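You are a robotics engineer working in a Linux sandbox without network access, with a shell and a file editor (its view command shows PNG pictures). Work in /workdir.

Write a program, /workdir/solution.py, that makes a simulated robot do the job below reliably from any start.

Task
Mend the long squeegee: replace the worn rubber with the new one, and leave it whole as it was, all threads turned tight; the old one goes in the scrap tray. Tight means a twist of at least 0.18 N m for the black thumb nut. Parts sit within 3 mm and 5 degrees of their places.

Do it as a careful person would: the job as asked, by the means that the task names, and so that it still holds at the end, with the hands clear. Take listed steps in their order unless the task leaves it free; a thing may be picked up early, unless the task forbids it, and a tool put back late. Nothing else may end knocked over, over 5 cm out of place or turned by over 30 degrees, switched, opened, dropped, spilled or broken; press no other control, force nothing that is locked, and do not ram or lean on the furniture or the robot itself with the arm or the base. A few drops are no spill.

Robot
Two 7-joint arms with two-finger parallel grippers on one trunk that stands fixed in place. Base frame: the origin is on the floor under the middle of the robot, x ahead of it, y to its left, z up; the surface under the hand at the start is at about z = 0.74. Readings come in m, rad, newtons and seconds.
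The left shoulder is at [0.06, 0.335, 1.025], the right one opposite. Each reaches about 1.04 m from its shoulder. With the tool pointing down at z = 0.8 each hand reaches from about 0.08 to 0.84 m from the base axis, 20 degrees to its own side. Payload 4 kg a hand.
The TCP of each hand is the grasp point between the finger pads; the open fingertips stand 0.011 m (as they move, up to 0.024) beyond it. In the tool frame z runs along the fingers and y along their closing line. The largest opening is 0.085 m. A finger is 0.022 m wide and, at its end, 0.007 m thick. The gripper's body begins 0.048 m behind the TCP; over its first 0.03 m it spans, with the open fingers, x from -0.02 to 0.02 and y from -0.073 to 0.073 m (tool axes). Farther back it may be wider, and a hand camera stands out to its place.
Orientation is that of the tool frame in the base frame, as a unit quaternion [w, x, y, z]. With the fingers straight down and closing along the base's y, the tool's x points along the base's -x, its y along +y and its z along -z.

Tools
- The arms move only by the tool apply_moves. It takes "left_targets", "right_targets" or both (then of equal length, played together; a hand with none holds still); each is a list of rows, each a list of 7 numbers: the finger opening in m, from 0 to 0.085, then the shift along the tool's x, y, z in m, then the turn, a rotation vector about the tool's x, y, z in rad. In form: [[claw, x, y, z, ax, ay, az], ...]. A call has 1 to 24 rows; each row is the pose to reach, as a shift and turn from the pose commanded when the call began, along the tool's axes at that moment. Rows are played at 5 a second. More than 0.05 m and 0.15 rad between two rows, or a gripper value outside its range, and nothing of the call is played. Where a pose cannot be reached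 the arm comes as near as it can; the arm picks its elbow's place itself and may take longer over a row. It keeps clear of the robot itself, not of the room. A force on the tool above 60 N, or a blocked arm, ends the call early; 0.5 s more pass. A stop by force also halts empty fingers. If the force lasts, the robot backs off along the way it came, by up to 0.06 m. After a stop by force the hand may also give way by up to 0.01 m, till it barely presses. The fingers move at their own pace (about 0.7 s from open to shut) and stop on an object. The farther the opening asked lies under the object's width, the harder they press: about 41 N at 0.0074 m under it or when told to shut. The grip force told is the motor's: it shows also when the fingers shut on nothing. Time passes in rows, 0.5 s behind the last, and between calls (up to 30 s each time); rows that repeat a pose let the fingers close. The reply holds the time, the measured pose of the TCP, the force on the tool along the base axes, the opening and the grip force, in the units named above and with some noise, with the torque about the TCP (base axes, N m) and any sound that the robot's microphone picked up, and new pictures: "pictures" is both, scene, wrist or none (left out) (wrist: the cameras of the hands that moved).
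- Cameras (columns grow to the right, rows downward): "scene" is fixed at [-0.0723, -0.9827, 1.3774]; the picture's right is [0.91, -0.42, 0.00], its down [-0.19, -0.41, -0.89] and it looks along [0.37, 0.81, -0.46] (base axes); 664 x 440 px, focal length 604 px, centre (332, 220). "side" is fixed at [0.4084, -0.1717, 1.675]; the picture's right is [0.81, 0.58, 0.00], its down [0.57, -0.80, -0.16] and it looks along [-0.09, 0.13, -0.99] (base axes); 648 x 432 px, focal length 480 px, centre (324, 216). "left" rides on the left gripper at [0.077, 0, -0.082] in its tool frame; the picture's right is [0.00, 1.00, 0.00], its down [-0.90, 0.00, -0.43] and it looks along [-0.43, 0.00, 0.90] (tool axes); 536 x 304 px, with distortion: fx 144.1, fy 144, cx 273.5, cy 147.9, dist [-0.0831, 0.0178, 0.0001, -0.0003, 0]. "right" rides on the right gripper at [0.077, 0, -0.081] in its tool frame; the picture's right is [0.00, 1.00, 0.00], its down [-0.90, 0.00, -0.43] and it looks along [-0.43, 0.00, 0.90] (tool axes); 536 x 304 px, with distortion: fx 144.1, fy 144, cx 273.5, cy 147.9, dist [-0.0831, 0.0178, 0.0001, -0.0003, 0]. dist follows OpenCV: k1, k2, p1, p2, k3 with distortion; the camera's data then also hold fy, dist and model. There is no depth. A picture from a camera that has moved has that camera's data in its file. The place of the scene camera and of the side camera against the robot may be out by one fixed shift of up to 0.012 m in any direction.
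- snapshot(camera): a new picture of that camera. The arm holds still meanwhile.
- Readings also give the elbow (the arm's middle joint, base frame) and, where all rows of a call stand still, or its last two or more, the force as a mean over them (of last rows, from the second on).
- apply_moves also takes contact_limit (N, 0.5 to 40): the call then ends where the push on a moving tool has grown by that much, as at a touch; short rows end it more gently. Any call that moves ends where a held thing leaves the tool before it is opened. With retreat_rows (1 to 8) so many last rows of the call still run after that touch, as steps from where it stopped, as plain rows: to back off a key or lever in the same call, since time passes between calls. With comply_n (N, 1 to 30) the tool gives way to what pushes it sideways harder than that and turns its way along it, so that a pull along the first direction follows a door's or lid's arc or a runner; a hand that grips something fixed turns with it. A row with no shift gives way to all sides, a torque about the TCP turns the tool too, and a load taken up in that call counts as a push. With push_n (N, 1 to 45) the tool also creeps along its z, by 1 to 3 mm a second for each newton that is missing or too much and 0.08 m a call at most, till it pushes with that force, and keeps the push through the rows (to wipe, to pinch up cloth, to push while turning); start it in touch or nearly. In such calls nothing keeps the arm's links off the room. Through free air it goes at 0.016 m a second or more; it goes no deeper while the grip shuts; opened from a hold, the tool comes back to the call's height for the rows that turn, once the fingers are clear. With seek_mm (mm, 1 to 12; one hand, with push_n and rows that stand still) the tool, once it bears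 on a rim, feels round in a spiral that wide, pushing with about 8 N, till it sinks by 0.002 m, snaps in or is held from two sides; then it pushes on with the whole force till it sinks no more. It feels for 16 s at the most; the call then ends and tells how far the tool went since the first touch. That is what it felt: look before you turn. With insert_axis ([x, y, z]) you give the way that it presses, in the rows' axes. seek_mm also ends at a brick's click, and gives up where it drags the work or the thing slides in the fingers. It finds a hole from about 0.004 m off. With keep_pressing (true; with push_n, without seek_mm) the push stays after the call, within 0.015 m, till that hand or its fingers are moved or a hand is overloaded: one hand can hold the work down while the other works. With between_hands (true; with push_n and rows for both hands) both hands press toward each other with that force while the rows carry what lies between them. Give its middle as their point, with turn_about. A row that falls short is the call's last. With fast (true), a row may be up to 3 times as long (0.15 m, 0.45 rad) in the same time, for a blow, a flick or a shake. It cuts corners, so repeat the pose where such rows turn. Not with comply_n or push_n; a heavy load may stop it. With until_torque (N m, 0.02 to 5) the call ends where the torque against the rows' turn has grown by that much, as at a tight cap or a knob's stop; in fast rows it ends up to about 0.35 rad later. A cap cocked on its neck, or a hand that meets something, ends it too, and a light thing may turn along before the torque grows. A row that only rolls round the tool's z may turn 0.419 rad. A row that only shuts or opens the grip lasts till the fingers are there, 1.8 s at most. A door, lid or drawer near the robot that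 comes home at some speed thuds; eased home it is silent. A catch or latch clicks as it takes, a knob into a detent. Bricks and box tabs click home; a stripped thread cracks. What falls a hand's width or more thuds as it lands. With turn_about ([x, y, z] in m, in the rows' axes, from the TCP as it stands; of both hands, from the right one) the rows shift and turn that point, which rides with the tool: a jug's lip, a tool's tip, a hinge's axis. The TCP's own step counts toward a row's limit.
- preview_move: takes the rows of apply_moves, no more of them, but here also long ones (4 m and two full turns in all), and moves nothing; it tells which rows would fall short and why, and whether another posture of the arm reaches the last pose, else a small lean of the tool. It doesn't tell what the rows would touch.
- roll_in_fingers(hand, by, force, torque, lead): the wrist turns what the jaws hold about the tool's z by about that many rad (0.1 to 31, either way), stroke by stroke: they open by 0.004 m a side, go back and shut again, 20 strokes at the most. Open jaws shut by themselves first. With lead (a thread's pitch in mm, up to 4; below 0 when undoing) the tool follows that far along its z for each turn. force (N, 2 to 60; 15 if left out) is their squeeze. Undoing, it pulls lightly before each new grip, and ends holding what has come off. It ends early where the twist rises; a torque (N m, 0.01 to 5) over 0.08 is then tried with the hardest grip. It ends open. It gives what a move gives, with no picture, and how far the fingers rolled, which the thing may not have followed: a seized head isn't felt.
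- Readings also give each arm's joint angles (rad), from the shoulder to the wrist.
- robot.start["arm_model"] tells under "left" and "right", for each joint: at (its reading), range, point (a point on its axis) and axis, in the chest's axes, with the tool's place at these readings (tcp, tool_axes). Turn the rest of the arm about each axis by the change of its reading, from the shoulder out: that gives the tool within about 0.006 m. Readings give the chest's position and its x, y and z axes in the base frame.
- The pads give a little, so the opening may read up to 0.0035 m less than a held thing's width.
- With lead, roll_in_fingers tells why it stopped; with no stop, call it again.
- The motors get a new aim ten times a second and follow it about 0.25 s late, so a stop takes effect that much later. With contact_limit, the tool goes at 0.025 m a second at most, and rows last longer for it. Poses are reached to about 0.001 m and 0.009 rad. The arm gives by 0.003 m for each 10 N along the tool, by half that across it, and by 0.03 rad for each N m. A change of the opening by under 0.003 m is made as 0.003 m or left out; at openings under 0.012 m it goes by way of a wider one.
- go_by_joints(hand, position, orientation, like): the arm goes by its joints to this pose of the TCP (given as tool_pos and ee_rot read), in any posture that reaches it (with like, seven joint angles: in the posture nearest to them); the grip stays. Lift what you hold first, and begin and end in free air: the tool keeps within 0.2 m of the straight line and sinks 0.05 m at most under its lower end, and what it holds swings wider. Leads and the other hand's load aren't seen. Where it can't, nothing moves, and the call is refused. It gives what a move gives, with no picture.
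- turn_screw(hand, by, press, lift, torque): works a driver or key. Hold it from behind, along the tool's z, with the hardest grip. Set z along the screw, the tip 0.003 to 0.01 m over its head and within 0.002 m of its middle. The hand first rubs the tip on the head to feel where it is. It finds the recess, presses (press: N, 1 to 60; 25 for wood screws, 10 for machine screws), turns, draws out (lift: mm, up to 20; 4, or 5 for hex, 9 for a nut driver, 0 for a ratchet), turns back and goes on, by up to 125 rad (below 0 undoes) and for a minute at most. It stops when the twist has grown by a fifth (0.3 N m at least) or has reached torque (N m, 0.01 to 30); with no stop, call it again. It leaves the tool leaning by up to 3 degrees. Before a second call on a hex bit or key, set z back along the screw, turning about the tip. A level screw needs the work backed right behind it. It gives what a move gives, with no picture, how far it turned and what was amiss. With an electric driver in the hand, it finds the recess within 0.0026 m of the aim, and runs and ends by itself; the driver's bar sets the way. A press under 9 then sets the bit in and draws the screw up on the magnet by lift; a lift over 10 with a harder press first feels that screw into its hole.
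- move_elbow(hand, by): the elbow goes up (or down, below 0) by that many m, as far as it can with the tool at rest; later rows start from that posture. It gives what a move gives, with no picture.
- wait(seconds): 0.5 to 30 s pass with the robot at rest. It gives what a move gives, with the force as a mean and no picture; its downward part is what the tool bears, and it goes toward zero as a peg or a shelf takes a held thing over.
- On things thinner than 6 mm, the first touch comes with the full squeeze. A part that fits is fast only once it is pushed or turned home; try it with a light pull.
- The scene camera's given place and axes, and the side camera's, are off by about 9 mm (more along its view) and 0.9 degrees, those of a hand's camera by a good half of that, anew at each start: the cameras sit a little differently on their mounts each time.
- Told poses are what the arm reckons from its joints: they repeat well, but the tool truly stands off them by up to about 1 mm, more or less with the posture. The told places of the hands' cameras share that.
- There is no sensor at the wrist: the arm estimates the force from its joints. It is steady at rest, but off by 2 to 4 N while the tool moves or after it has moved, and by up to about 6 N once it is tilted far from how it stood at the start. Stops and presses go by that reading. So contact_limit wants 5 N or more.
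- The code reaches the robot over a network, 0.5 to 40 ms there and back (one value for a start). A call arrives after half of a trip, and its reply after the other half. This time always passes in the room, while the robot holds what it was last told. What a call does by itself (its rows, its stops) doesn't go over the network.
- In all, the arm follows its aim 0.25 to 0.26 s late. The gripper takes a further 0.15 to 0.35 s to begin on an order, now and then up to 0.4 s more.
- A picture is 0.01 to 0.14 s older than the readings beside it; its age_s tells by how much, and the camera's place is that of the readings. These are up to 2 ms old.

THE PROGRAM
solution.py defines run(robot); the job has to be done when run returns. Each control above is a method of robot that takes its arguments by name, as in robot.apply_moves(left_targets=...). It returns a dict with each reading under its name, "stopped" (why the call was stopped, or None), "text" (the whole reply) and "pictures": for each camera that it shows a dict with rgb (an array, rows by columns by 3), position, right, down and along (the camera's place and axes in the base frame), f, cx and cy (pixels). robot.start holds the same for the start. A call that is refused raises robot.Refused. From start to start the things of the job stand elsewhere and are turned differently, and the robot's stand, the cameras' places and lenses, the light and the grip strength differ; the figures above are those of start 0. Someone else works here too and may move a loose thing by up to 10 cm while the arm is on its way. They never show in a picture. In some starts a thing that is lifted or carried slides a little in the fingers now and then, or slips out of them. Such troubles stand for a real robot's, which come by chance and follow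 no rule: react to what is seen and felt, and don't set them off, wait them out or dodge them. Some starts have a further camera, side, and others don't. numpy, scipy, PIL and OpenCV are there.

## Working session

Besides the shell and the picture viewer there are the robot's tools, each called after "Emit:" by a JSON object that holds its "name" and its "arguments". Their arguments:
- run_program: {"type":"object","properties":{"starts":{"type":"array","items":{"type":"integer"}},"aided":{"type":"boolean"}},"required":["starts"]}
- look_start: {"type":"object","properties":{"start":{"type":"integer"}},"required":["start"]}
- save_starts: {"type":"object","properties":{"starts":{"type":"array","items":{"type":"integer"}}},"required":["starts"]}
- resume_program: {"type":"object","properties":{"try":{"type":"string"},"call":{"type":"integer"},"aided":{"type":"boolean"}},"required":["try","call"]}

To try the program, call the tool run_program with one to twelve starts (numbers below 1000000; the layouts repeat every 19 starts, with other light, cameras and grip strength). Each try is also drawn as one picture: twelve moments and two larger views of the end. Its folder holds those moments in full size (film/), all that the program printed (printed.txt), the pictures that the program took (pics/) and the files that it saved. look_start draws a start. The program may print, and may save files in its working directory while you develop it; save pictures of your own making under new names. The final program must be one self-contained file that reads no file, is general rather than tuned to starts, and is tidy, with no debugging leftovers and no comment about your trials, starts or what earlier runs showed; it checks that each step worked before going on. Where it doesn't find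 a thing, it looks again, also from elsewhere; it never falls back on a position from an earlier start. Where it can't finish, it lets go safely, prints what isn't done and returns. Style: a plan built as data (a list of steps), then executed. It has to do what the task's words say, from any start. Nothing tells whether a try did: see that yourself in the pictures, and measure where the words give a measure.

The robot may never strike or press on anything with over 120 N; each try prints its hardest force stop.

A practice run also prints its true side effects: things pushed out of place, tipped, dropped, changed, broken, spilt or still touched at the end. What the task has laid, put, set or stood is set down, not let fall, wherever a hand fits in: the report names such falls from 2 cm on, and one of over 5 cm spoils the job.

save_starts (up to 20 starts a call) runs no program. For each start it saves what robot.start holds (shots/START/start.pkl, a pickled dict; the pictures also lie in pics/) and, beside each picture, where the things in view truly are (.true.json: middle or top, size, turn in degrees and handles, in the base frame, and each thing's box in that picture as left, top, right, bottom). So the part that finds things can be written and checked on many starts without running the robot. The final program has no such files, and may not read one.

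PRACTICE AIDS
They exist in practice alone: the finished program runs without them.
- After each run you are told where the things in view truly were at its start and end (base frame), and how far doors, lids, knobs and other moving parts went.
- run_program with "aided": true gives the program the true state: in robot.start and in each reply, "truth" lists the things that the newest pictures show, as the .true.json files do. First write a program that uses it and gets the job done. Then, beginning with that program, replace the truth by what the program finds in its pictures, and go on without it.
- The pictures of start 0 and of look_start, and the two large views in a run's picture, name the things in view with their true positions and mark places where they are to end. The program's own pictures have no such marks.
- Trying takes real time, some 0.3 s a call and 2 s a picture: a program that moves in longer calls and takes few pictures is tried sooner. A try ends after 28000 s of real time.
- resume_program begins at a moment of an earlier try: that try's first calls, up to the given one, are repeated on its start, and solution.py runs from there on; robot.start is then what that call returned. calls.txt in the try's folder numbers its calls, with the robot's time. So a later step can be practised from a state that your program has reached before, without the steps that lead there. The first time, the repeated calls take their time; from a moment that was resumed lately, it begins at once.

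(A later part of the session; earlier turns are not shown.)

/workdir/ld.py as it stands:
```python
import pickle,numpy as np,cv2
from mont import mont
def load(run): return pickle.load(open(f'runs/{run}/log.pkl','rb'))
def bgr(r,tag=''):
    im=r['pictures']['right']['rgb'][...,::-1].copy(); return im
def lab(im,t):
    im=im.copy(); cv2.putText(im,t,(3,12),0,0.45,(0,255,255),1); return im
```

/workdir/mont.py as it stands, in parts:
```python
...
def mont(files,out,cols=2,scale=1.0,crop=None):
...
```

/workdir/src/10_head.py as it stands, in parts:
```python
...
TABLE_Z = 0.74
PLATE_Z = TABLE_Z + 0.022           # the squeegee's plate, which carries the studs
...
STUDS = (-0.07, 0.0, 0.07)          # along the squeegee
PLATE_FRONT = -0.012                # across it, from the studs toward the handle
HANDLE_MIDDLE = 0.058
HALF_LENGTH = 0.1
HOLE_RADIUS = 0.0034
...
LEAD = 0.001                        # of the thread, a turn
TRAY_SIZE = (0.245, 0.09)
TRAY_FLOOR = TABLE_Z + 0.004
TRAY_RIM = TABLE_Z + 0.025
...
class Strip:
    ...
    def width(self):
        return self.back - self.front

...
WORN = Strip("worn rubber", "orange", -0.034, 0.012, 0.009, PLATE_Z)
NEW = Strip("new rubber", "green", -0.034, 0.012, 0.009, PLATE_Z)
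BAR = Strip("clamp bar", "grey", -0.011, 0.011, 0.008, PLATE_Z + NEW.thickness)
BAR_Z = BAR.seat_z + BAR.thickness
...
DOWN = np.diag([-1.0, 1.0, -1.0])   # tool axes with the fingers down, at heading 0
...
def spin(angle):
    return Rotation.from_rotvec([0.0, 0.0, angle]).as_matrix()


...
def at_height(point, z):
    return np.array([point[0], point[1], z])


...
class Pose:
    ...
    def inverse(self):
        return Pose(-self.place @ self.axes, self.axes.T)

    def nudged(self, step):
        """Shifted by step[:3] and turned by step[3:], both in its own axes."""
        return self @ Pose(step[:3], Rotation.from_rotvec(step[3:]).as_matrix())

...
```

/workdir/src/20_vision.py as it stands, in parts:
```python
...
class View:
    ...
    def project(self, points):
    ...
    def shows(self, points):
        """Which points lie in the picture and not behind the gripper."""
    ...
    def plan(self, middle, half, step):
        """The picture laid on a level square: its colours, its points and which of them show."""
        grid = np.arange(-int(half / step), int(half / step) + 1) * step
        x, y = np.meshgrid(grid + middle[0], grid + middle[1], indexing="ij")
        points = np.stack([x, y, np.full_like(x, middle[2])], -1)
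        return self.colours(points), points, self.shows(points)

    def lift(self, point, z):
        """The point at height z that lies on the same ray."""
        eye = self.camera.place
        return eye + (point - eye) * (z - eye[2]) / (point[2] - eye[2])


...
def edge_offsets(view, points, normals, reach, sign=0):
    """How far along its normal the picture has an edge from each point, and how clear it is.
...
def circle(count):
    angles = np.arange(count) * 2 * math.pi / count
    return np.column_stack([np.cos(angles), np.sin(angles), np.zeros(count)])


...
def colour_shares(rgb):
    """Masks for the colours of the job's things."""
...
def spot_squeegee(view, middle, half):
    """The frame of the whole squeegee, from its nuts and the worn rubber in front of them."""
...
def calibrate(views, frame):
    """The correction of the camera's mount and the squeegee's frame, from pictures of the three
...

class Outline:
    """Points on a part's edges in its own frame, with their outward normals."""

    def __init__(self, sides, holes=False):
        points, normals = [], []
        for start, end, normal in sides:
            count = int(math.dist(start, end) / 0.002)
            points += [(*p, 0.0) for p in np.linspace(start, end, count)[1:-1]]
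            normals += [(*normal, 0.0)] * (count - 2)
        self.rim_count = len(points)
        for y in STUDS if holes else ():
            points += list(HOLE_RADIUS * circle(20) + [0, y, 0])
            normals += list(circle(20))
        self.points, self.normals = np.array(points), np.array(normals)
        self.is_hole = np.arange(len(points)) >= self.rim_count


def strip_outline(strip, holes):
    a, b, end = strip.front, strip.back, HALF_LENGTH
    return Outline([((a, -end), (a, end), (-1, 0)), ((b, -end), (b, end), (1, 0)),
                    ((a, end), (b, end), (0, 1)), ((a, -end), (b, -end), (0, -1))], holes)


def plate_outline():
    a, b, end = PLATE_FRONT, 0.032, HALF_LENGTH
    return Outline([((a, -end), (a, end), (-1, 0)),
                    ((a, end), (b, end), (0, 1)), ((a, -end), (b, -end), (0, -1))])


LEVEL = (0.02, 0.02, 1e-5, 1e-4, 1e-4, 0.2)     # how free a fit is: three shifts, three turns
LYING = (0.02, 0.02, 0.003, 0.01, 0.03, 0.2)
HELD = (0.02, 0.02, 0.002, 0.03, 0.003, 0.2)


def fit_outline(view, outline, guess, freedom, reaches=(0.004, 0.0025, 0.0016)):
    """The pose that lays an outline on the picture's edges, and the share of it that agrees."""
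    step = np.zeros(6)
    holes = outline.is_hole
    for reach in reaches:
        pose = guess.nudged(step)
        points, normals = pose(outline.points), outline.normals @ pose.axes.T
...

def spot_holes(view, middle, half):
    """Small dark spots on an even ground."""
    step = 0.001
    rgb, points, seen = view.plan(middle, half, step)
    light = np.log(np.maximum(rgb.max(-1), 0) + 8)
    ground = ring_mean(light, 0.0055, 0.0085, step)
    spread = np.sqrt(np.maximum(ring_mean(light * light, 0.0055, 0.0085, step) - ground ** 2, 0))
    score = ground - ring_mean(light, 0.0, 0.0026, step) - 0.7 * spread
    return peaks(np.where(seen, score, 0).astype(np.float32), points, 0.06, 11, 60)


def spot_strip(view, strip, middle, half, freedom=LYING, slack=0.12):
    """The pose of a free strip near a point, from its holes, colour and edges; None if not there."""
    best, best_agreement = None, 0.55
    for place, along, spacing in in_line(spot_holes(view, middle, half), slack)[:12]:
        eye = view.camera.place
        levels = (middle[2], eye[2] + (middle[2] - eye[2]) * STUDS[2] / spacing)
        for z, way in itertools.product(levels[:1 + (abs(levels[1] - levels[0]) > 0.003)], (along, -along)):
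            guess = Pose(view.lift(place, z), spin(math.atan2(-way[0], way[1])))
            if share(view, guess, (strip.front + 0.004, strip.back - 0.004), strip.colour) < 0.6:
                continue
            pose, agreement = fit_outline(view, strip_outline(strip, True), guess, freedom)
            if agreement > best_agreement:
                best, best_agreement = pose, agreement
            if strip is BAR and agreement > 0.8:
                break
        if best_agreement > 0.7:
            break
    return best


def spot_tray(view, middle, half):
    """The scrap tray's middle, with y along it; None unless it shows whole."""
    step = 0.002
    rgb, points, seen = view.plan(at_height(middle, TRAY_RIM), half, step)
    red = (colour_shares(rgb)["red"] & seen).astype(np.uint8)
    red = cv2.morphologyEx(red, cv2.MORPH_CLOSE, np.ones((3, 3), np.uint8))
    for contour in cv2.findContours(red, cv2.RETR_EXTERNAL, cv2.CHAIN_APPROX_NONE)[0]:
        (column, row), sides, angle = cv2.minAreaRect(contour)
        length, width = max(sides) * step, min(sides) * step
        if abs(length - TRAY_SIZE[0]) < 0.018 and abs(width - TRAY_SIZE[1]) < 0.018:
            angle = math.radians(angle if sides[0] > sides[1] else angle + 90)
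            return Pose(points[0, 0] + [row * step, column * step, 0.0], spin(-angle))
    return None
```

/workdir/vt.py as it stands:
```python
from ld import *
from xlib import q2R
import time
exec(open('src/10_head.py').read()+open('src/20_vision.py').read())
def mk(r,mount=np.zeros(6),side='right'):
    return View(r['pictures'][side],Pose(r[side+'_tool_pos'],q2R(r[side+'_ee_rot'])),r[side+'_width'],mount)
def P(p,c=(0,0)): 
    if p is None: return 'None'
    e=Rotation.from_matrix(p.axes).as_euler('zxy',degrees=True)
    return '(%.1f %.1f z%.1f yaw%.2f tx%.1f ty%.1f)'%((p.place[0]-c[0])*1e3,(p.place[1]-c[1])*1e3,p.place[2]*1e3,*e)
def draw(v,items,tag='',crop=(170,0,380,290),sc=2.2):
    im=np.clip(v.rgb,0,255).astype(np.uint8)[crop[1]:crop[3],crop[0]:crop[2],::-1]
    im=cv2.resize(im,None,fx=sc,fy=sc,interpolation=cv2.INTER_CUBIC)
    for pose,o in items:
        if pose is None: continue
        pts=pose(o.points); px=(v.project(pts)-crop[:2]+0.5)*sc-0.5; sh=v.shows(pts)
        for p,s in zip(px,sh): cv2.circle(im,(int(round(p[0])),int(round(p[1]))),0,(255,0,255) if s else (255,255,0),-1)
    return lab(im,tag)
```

```bash
cd /workdir && df -h . | tail -1 && ls runs/007_start0/pics | head -8 && python3 - <<'EOF'
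s=open('src/20_vision.py').read()
a=s.index("class Outline:"); b=s.index("def spot_holes")
new='''class Outline:
    """Points on a part's edges in its own frame, with their outward normals."""
    SIDE, END, HOLE = range(3)

    def __init__(self, front, back, half_length, sides=(-1, 1), holes=False):
        entries = []
        for way in (-1, 1):
            x = front if way < 0 else back
            if way in sides:
                entries += [((x, y, 0), (way, 0, 0), self.SIDE)
                            for y in np.arange(0.003 - half_length, half_length - 0.002, 0.002)]
            entries += [((x, way * half_length, 0), (0, way, 0), self.END)
                        for x in np.arange(front + 0.002, back - 0.0015, 0.001)]
        for y in STUDS if holes else ():
            entries += [(HOLE_RADIUS * way + [0, y, 0], way, self.HOLE) for way in circle(24)]
        self.points, self.normals, self.kinds = (np.array(column) for column in zip(*entries))


def strip_outline(strip, holes, width=None):
    """The outline of a strip, also as the fingers squash it to a width."""
    outline = Outline(strip.front, strip.back, HALF_LENGTH, holes=holes)
    if width is not None:
        outline.points[:, 0] += (outline.points[:, 0] - strip.middle) * (width / strip.width - 1)
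    return outline


PLATE_OUTLINE = Outline(PLATE_FRONT, PLATE_BACK, HALF_LENGTH, sides=(-1,))
TRAY_OUTLINE = Outline(-TRAY_WIDTH / 2, TRAY_WIDTH / 2, TRAY_LENGTH / 2)

LEVEL = (0.02, 0.02, 1e-5, 1e-4, 1e-4, 0.2)     # how free a fit is: three shifts, three turns
LYING = (0.02, 0.02, 0.003, 0.01, 0.03, 0.2)
HELD = (0.02, 0.02, 0.001, 0.01, 0.003, 0.2)


def fit_outline(view, outline, guess, freedom, reaches=(0.004, 0.0025, 0.0016)):
    """The pose that lays an outline on the picture's edges, and how well it agrees (0 to 1)."""
    step = np.zeros(6)
    holes = outline.kinds == Outline.HOLE
    for reach in reaches:
        pose = guess.nudged(step)
        points, normals = pose(outline.points), outline.normals @ pose.axes.T
        offsets, weight = edge_offsets(view, points, normals, reach)
        if holes.any():
            offsets[holes], weight[holes] = edge_offsets(view, points[holes], normals[holes],
                                                         min(reach, 0.0025), 1)
        targets = view.project(points + offsets[:, None] * normals)
        along = view.project(points + 0.001 * np.cross(pose.axes[:, 2], normals)) - view.project(points)
        across = along[:, ::-1] * [1, -1] / np.maximum(np.linalg.norm(along, axis=1), 1e-9)[:, None]

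        def misses(values):
            return ((view.project(guess.nudged(values)(outline.points)) - targets) * across).sum(1)

        def costs(values):
            scaled = misses(values) / (reach * 250)
            tamed = np.sign(scaled) * np.sqrt(weight * np.log1p(scaled ** 2)) * reach * 250
            return np.concatenate([tamed, values / freedom])

        step = least_squares(costs, step, x_scale=np.minimum(freedom, 0.003), max_nfev=15).x
    pose = guess.nudged(step)
    visible = view.shows(pose(outline.points))
    agrees = (np.abs(misses(step)) < 0.8) & (weight > 0.1) & visible
    kinds = [outline.kinds == kind for kind in np.unique(outline.kinds)]
    return pose, np.mean([agrees[kind].sum() / max(visible[kind].sum(), 0.45 * kind.sum())
                          for kind in kinds])


'''
s=s[:a]+new+s[b:]
a=s.index("def spot_tray")
s=s[:a]+'''def spot_tray(view, middle, half, hidden=None):
    """The scrap tray's frame, with y along it, or None.  hidden is a strip's pose in front of it."""
    step = 0.003
    rgb, points, seen = view.plan(at_height(middle, TRAY_RIM), half, step)
    if hidden is not None:
        local = hidden.inverse()(view.lift(points, hidden.place[2]))
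        seen &= (np.abs(local[..., 0] - WORN.middle) > 0.028) | (np.abs(local[..., 1]) > 0.105)
    colours = colour_shares(rgb)
    red = (colours["red"] & seen).astype(np.float32)
    other = (seen & ~colours["red"] & ~colours["orange"]).astype(np.float32)
    x, y = np.meshgrid(*[np.arange(-48, 49) * step] * 2, indexing="ij")
    best = (0.25, None)
    for yaw in np.radians(np.arange(-90, 90, 3)):
        across = np.abs(x * math.cos(yaw) + y * math.sin(yaw)) - TRAY_WIDTH / 2
        along = np.abs(y * math.cos(yaw) - x * math.sin(yaw)) - TRAY_LENGTH / 2
        beyond = np.maximum(across, along)
        inside = (beyond < 0).astype(np.float32)
        around = ((beyond >= 0) & (beyond < 0.012)).astype(np.float32)
        score = (cv2.filter2D(red - other, -1, inside, borderType=cv2.BORDER_CONSTANT)
                 - cv2.filter2D(red, -1, around, borderType=cv2.BORDER_CONSTANT)) / inside.sum()
        if score.max() > best[0]:
            best = (score.max(), Pose(points.reshape(-1, 3)[score.argmax()], spin(yaw)))
    if best[1] is None:
        return None
    pose, agreement = fit_outline(view, TRAY_OUTLINE, best[1], LEVEL, (0.006, 0.004, 0.003))
    return pose if agreement > 0.3 else None


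def spot_bare_places(view, frame, room):
    """Points on the bare mat beside the squeegee that have so much room all round."""
    step = 0.003
    rgb, points, seen = view.plan(at_height(frame.place, TABLE_Z), 0.27, step)
    rgb = np.log(cv2.GaussianBlur(np.maximum(rgb, 0), (3, 3), 0) + 8)
    light = rgb.mean(-1)
    tint = rgb - light[..., None]
    x, y, _ = np.moveaxis(frame.inverse()(points), -1, 0)
    beside = seen & (x < 0.04) & ((x < -0.042) | (np.abs(y) > 0.125))
    sample = beside & (x > -0.075) & (np.abs(y) < 0.17)
    if not sample.any():
        return np.zeros((0, 3))
    shade = light - np.median(light[sample])
    bare = (beside & (np.linalg.norm(tint - np.median(tint[sample], 0), axis=-1) < 0.11)
            & (shade > -0.7) & (shade < 0.5))
    bare = cv2.medianBlur(np.pad(bare, 2).astype(np.uint8), 3)
    return points[cv2.distanceTransform(bare, cv2.DIST_L2, 5)[2:-2, 2:-2] * step > room]


def came_along(before, after, points):
    """Whether what lay at these points has moved with the hand rather than stayed."""
    seen = before.shows(points) & after.shows(points)
    pixels = before.project(points).astype(np.float32)
    moved = cv2.remap(after.rgb, pixels[..., 0], pixels[..., 1], cv2.INTER_CUBIC)

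    def change(colours):
        difference = colours - before.colours(points)
        return np.abs(difference - cv2.GaussianBlur(difference, (0, 0), 4))[seen].sum()

    return change(moved) < change(after.colours(points))
'''
s=s.replace('''        return eye + (point - eye) * (z - eye[2]) / (point[2] - eye[2])''','''        return eye + (point - eye) * (z - eye[2]) / (point[..., 2:] - eye[2])''')
s=s.replace("def spot_strip(view, strip, middle, half, freedom=LYING, slack=0.12):","def spot_strip(view, strip, middle, half):")
s=s.replace("half), slack)[:12]","half), 0.2)[:12]").replace("strip_outline(strip, True), guess, freedom)","strip_outline(strip, True), guess, LYING)")
open('src/20_vision.py','w').write(s)
h=open('src/10_head.py').read()
h=h.replace("TRAY_SIZE = (0.245, 0.09)\n","TRAY_LENGTH = 0.245\nTRAY_WIDTH = 0.09\n").replace("HANDLE_MIDDLE = 0.058","PLATE_BACK = 0.032\nHANDLE_MIDDLE = 0.058")
open('src/10_head.py','w').write(h)
EOF
cat > t9.py <<'EOF'
from vt import *
ims=[]
for s,c in ((0,(.48,-.06)),(14,(.43,.09)),(16,(.48,-.06)),(9,(.53,-.01)),(5,(.48,-.06))):
    L=load(f'007_start{s}'); v=mk(L[0][1])
    f=spot_squeegee(v,[0.47,0,0],0.3)
    m,f,miss=calibrate([mk(r) for t,r in L[1:6]],f)
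    print('==',s,P(f,c))
    V=lambda i: mk(L[i][1],m)
    def at(z): return Pose(at_height(f.place,z),f.axes)
    def fit(i,o,g,fr,name):
        v=V(i); p,a=fit_outline(v,o,g,fr); print('  ',name,P(p,c),round(a,2),end='\n' ); return p
    p=fit(15,strip_outline(BAR,False),at(BAR_Z),LEVEL,'bar')
    fit(17,strip_outline(BAR,True),V(17).tool@V(16).tool.inverse()@p,HELD,'barheld1')
    p=fit(19,strip_outline(WORN,False),at(BAR.seat_z),LEVEL,'worn')
    pw=fit(21,strip_outline(WORN,True,V(21).opening),V(21).tool@V(20).tool.inverse()@p,HELD,'wornheld1')
    fit(25,PLATE_OUTLINE,at(PLATE_Z),LEVEL,'plate2')
    p=spot_strip(V(29),NEW,at_height(V(29).tool.place,0.749),0.11)
    for i in (31,32,33):
        q=fit(i,strip_outline(NEW,True,V(i).opening),V(i).tool@V(30).tool.inverse()@p,HELD,'newheld')
        print('      in hand',P(Pose((V(i).tool.inverse()@q).place,DOWN@(V(i).tool.inverse()@q).axes)))
    t0=time.time()
    tt=[t for t in L[0][1]['truth'] if 'tray' in t['name']]
    print('   tray',P(spot_tray(V(0),f.place,0.35)),P(spot_tray(V(22),V(22).tool.place,0.2,V(22).tool@V(21).tool.inverse()@pw)),P(spot_tray(V(23),V(23).tool.place,0.2)),P(spot_tray(V(15),f.place,0.35)),V(22).tool.place,round(math.degrees(V(22).tool.yaw)),round(time.time()-t0,1))
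    print('   bar on handle',P(spot_strip(V(19),BAR,f([0.058,0,0.781]),0.12),c),'worn in tray',P(spot_strip(V(23),WORN,at_height(V(23).tool.place,0.753),0.12)))
    for i in (0,7,10):
        pl=spot_bare_places(V(i),f,0.032); v=V(i)
        im=np.clip(v.rgb,0,255).astype(np.uint8)[...,::-1].copy()
        for p in v.project(pl): cv2.circle(im,(int(p[0]),int(p[1])),0,(255,0,255),-1)
        ims.append(lab(im,f'{s} {i}'))
mont(ims,'v/a.png',3)
EOF
python3 t9.py
```

```text
/dev/vda        252G  1.7G   80G   3% /
000_left.json
000_left.png
000_right.json
000_right.png
000_scene.json
000_scene.png
000_side.json
000_side.png
== 0 (-1.2 0.4 z0.0 yaw0.39 tx0.0 ty0.0)
   bar (-0.8 0.1 z779.0 yaw0.32 tx-0.0 ty0.0) 1.0
   barheld1 (0.1 0.5 z800.1 yaw0.24 tx-0.0 ty0.0) 0.91
   worn (-0.6 -0.1 z771.0 yaw0.28 tx-0.0 ty-0.0) 0.99
   wornheld1 (0.3 -0.5 z800.2 yaw0.31 tx-0.4 ty-0.0) 0.96
   plate2 (-0.7 0.1 z762.0 yaw0.32 tx0.0 ty-0.0) 1.0
   newheld (-128.1 145.9 z806.2 yaw-5.58 tx-0.4 ty1.2) 0.89
      in hand (-0.0 11.1 z13.6 yaw90.34 tx-1.1 ty-0.4)
   newheld (-38.9 0.0 z806.7 yaw-0.08 tx-0.8 ty1.2) 0.91
      in hand (0.1 11.0 z13.6 yaw90.26 tx-1.0 ty-0.5)
   newheld (0.2 -0.0 z801.0 yaw-0.01 tx-0.5 ty0.9) 0.9
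      in hand (0.1 11.5 z14.0 yaw90.32 tx-1.0 ty-0.6)
   tray (334.0 -181.7 z765.0 yaw-2.72 tx0.0 ty-0.0) None (333.1 -180.8 z765.0 yaw-2.73 tx-0.0 ty-0.0) (331.8 -169.5 z765.0 yaw-5.16 tx-0.0 ty-0.0) [ 0.3335 -0.1802  0.8151] -93 1.4
   bar on handle (45.8 -23.5 z767.3 yaw137.62 tx0.5 ty0.8) worn in tray (344.8 -180.9 z753.5 yaw-2.53 tx-0.4 ty-0.2)
== 14 (0.0 0.2 z0.0 yaw0.79 tx0.0 ty0.0)
   bar (0.5 -0.3 z779.0 yaw0.82 tx-0.0 ty0.0) 1.0
   barheld1 (0.5 -0.7 z799.4 yaw0.66 tx-0.1 ty0.0) 0.9
   worn (-0.2 -0.2 z771.0 yaw0.64 tx-0.0 ty0.0) 0.99
   wornheld1 (0.1 -0.2 z800.5 yaw0.76 tx-0.3 ty-0.1) 0.94
   plate2 (0.2 0.2 z762.0 yaw0.81 tx-0.0 ty-0.0) 1.0
   newheld (-92.1 163.8 z806.1 yaw-6.27 tx-0.0 ty0.1) 0.91
      in hand (0.0 11.3 z14.1 yaw90.70 tx-0.1 ty-0.1)
   newheld (-38.7 -0.2 z806.7 yaw0.61 tx-0.6 ty0.2) 0.92
      in hand (0.4 11.4 z13.7 yaw90.77 tx-0.1 ty-0.4)
   newheld (0.6 0.4 z800.8 yaw0.65 tx-0.5 ty-0.1) 0.92
      in hand (0.5 11.2 z14.1 yaw90.74 tx-0.1 ty-0.5)
   tray (291.1 -33.9 z765.0 yaw-11.16 tx0.0 ty-0.0) None (290.0 -34.3 z765.0 yaw-11.03 tx0.0 ty-0.0) (296.3 -23.2 z765.0 yaw-9.92 tx-0.0 ty-0.0) [ 0.2892 -0.0347  0.8151] -102 1.4
   bar on handle (39.2 -107.9 z755.6 yaw-50.20 tx0.5 ty-0.1) worn in tray (300.3 -36.1 z752.6 yaw-11.06 tx0.3 ty-0.1)
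== 16 (-0.6 0.4 z0.0 yaw-0.46 tx0.0 ty0.0)
   bar (-0.1 0.2 z779.0 yaw-0.44 tx-0.0 ty0.0) 0.99
   barheld1 (-0.4 0.6 z798.2 yaw-0.49 tx-0.1 ty0.0) 0.9
   worn (-0.5 0.3 z771.0 yaw-0.42 tx0.0 ty-0.0) 0.99
   wornheld1 (0.1 -0.1 z801.9 yaw-0.45 tx-0.1 ty0.0) 0.91
   plate2 (-0.7 -0.0 z762.0 yaw-0.30 tx0.0 ty-0.0) 1.0
   newheld (-29.7 210.9 z806.4 yaw-104.46 tx-1.1 ty0.7) 0.88
      in hand (-0.3 10.2 z13.5 yaw89.68 tx1.0 ty-0.3)
   newheld (-39.0 -0.9 z806.0 yaw-0.46 tx-0.4 ty-1.1) 0.91
      in hand (-0.4 10.5 z13.2 yaw89.53 tx1.0 ty-0.3)
   newheld (0.7 -0.3 z800.4 yaw-0.49 tx-0.6 ty-1.3) 0.91
      in hand (-0.1 10.6 z13.5 yaw89.50 tx1.0 ty-0.5)
   tray (336.7 -140.7 z765.0 yaw-11.28 tx0.0 ty-0.0) None (335.8 -142.0 z765.0 yaw-11.69 tx0.0 ty-0.0) (338.5 -133.8 z765.0 yaw-11.04 tx-0.0 ty-0.0) [ 0.3351 -0.1412  0.815 ] -102 1.4
   bar on handle (210.0 -75.4 z755.8 yaw2.25 tx-0.2 ty0.8) worn in tray (346.0 -144.1 z753.1 yaw-12.64 tx-0.6 ty-1.3)
== 9 (0.6 -0.0 z0.0 yaw0.37 tx0.0 ty0.0)
   bar (0.6 0.0 z779.0 yaw0.82 tx0.0 ty0.0) 1.0
   barheld1 (0.7 -1.2 z798.6 yaw0.56 tx-0.1 ty-0.0) 0.91
   worn (0.5 -0.1 z771.0 yaw0.61 tx0.0 ty-0.0) 0.99
   wornheld1 (0.0 -0.5 z800.7 yaw0.67 tx0.0 ty-0.0) 0.8
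   plate2 (0.2 -0.2 z762.0 yaw0.52 tx0.0 ty-0.0) 0.99
   newheld (-170.9 113.5 z806.4 yaw-172.70 tx0.2 ty0.3) 0.89
      in hand (-0.9 10.9 z13.6 yaw90.40 tx0.1 ty-0.1)
   newheld (-38.3 -0.5 z805.5 yaw0.44 tx0.2 ty-0.2) 0.92
      in hand (-0.8 11.5 z13.7 yaw90.28 tx0.1 ty0.2)
   newheld (0.1 -0.7 z801.7 yaw0.42 tx-0.2 ty-0.3) 0.9
      in hand (-0.8 11.2 z13.1 yaw90.25 tx0.1 ty-0.3)
   tray (397.7 -139.9 z765.0 yaw-0.57 tx-0.0 ty0.0) None (396.4 -140.6 z765.0 yaw-0.14 tx0.0 ty-0.0) (400.4 -130.8 z765.0 yaw0.52 tx-0.0 ty-0.0) [ 0.395  -0.1397  0.8148] -90 1.4
   bar on handle (65.4 -27.6 z795.8 yaw113.32 tx-0.4 ty-0.0) worn in tray (407.3 -139.4 z752.6 yaw0.63 tx-0.2 ty-0.3)
== 5 (0.1 1.3 z0.0 yaw0.76 tx0.0 ty0.0)
   bar (0.4 0.6 z779.0 yaw1.12 tx-0.0 ty-0.0) 0.99
   barheld1 (0.4 0.9 z798.3 yaw0.70 tx-0.2 ty-0.1) 0.9
   worn (0.7 0.9 z771.0 yaw0.49 tx0.0 ty-0.0) 0.97
   wornheld1 (-0.4 0.5 z801.3 yaw0.49 tx-0.1 ty0.0) 0.95
   plate2 (-0.3 0.8 z762.0 yaw0.81 tx-0.0 ty-0.0) 0.99
   newheld (-111.1 209.9 z806.3 yaw-173.39 tx0.5 ty0.3) 0.88
      in hand (-1.6 11.6 z13.5 yaw90.69 tx0.2 ty-0.7)
   newheld (-38.3 -1.8 z806.1 yaw0.50 tx-0.5 ty-0.3) 0.83
      in hand (-1.7 11.3 z13.5 yaw90.66 tx0.2 ty-0.7)
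   newheld (0.5 -1.9 z801.2 yaw0.98 tx-0.6 ty-0.3) 0.94
      in hand (-1.7 11.3 z13.5 yaw90.65 tx0.3 ty-0.9)
   tray (361.4 -158.1 z765.0 yaw6.29 tx0.0 ty0.0) None (359.1 -157.8 z765.0 yaw6.58 tx0.0 ty-0.0) (359.5 -158.6 z765.0 yaw5.86 tx-0.0 ty-0.0) [ 0.3587 -0.1594  0.8146] -84 1.4
   bar on handle (38.2 -101.8 z761.0 yaw-49.35 tx0.3 ty-0.0) worn in tray (370.5 -157.2 z753.1 yaw6.53 tx0.1 ty-0.6)
```

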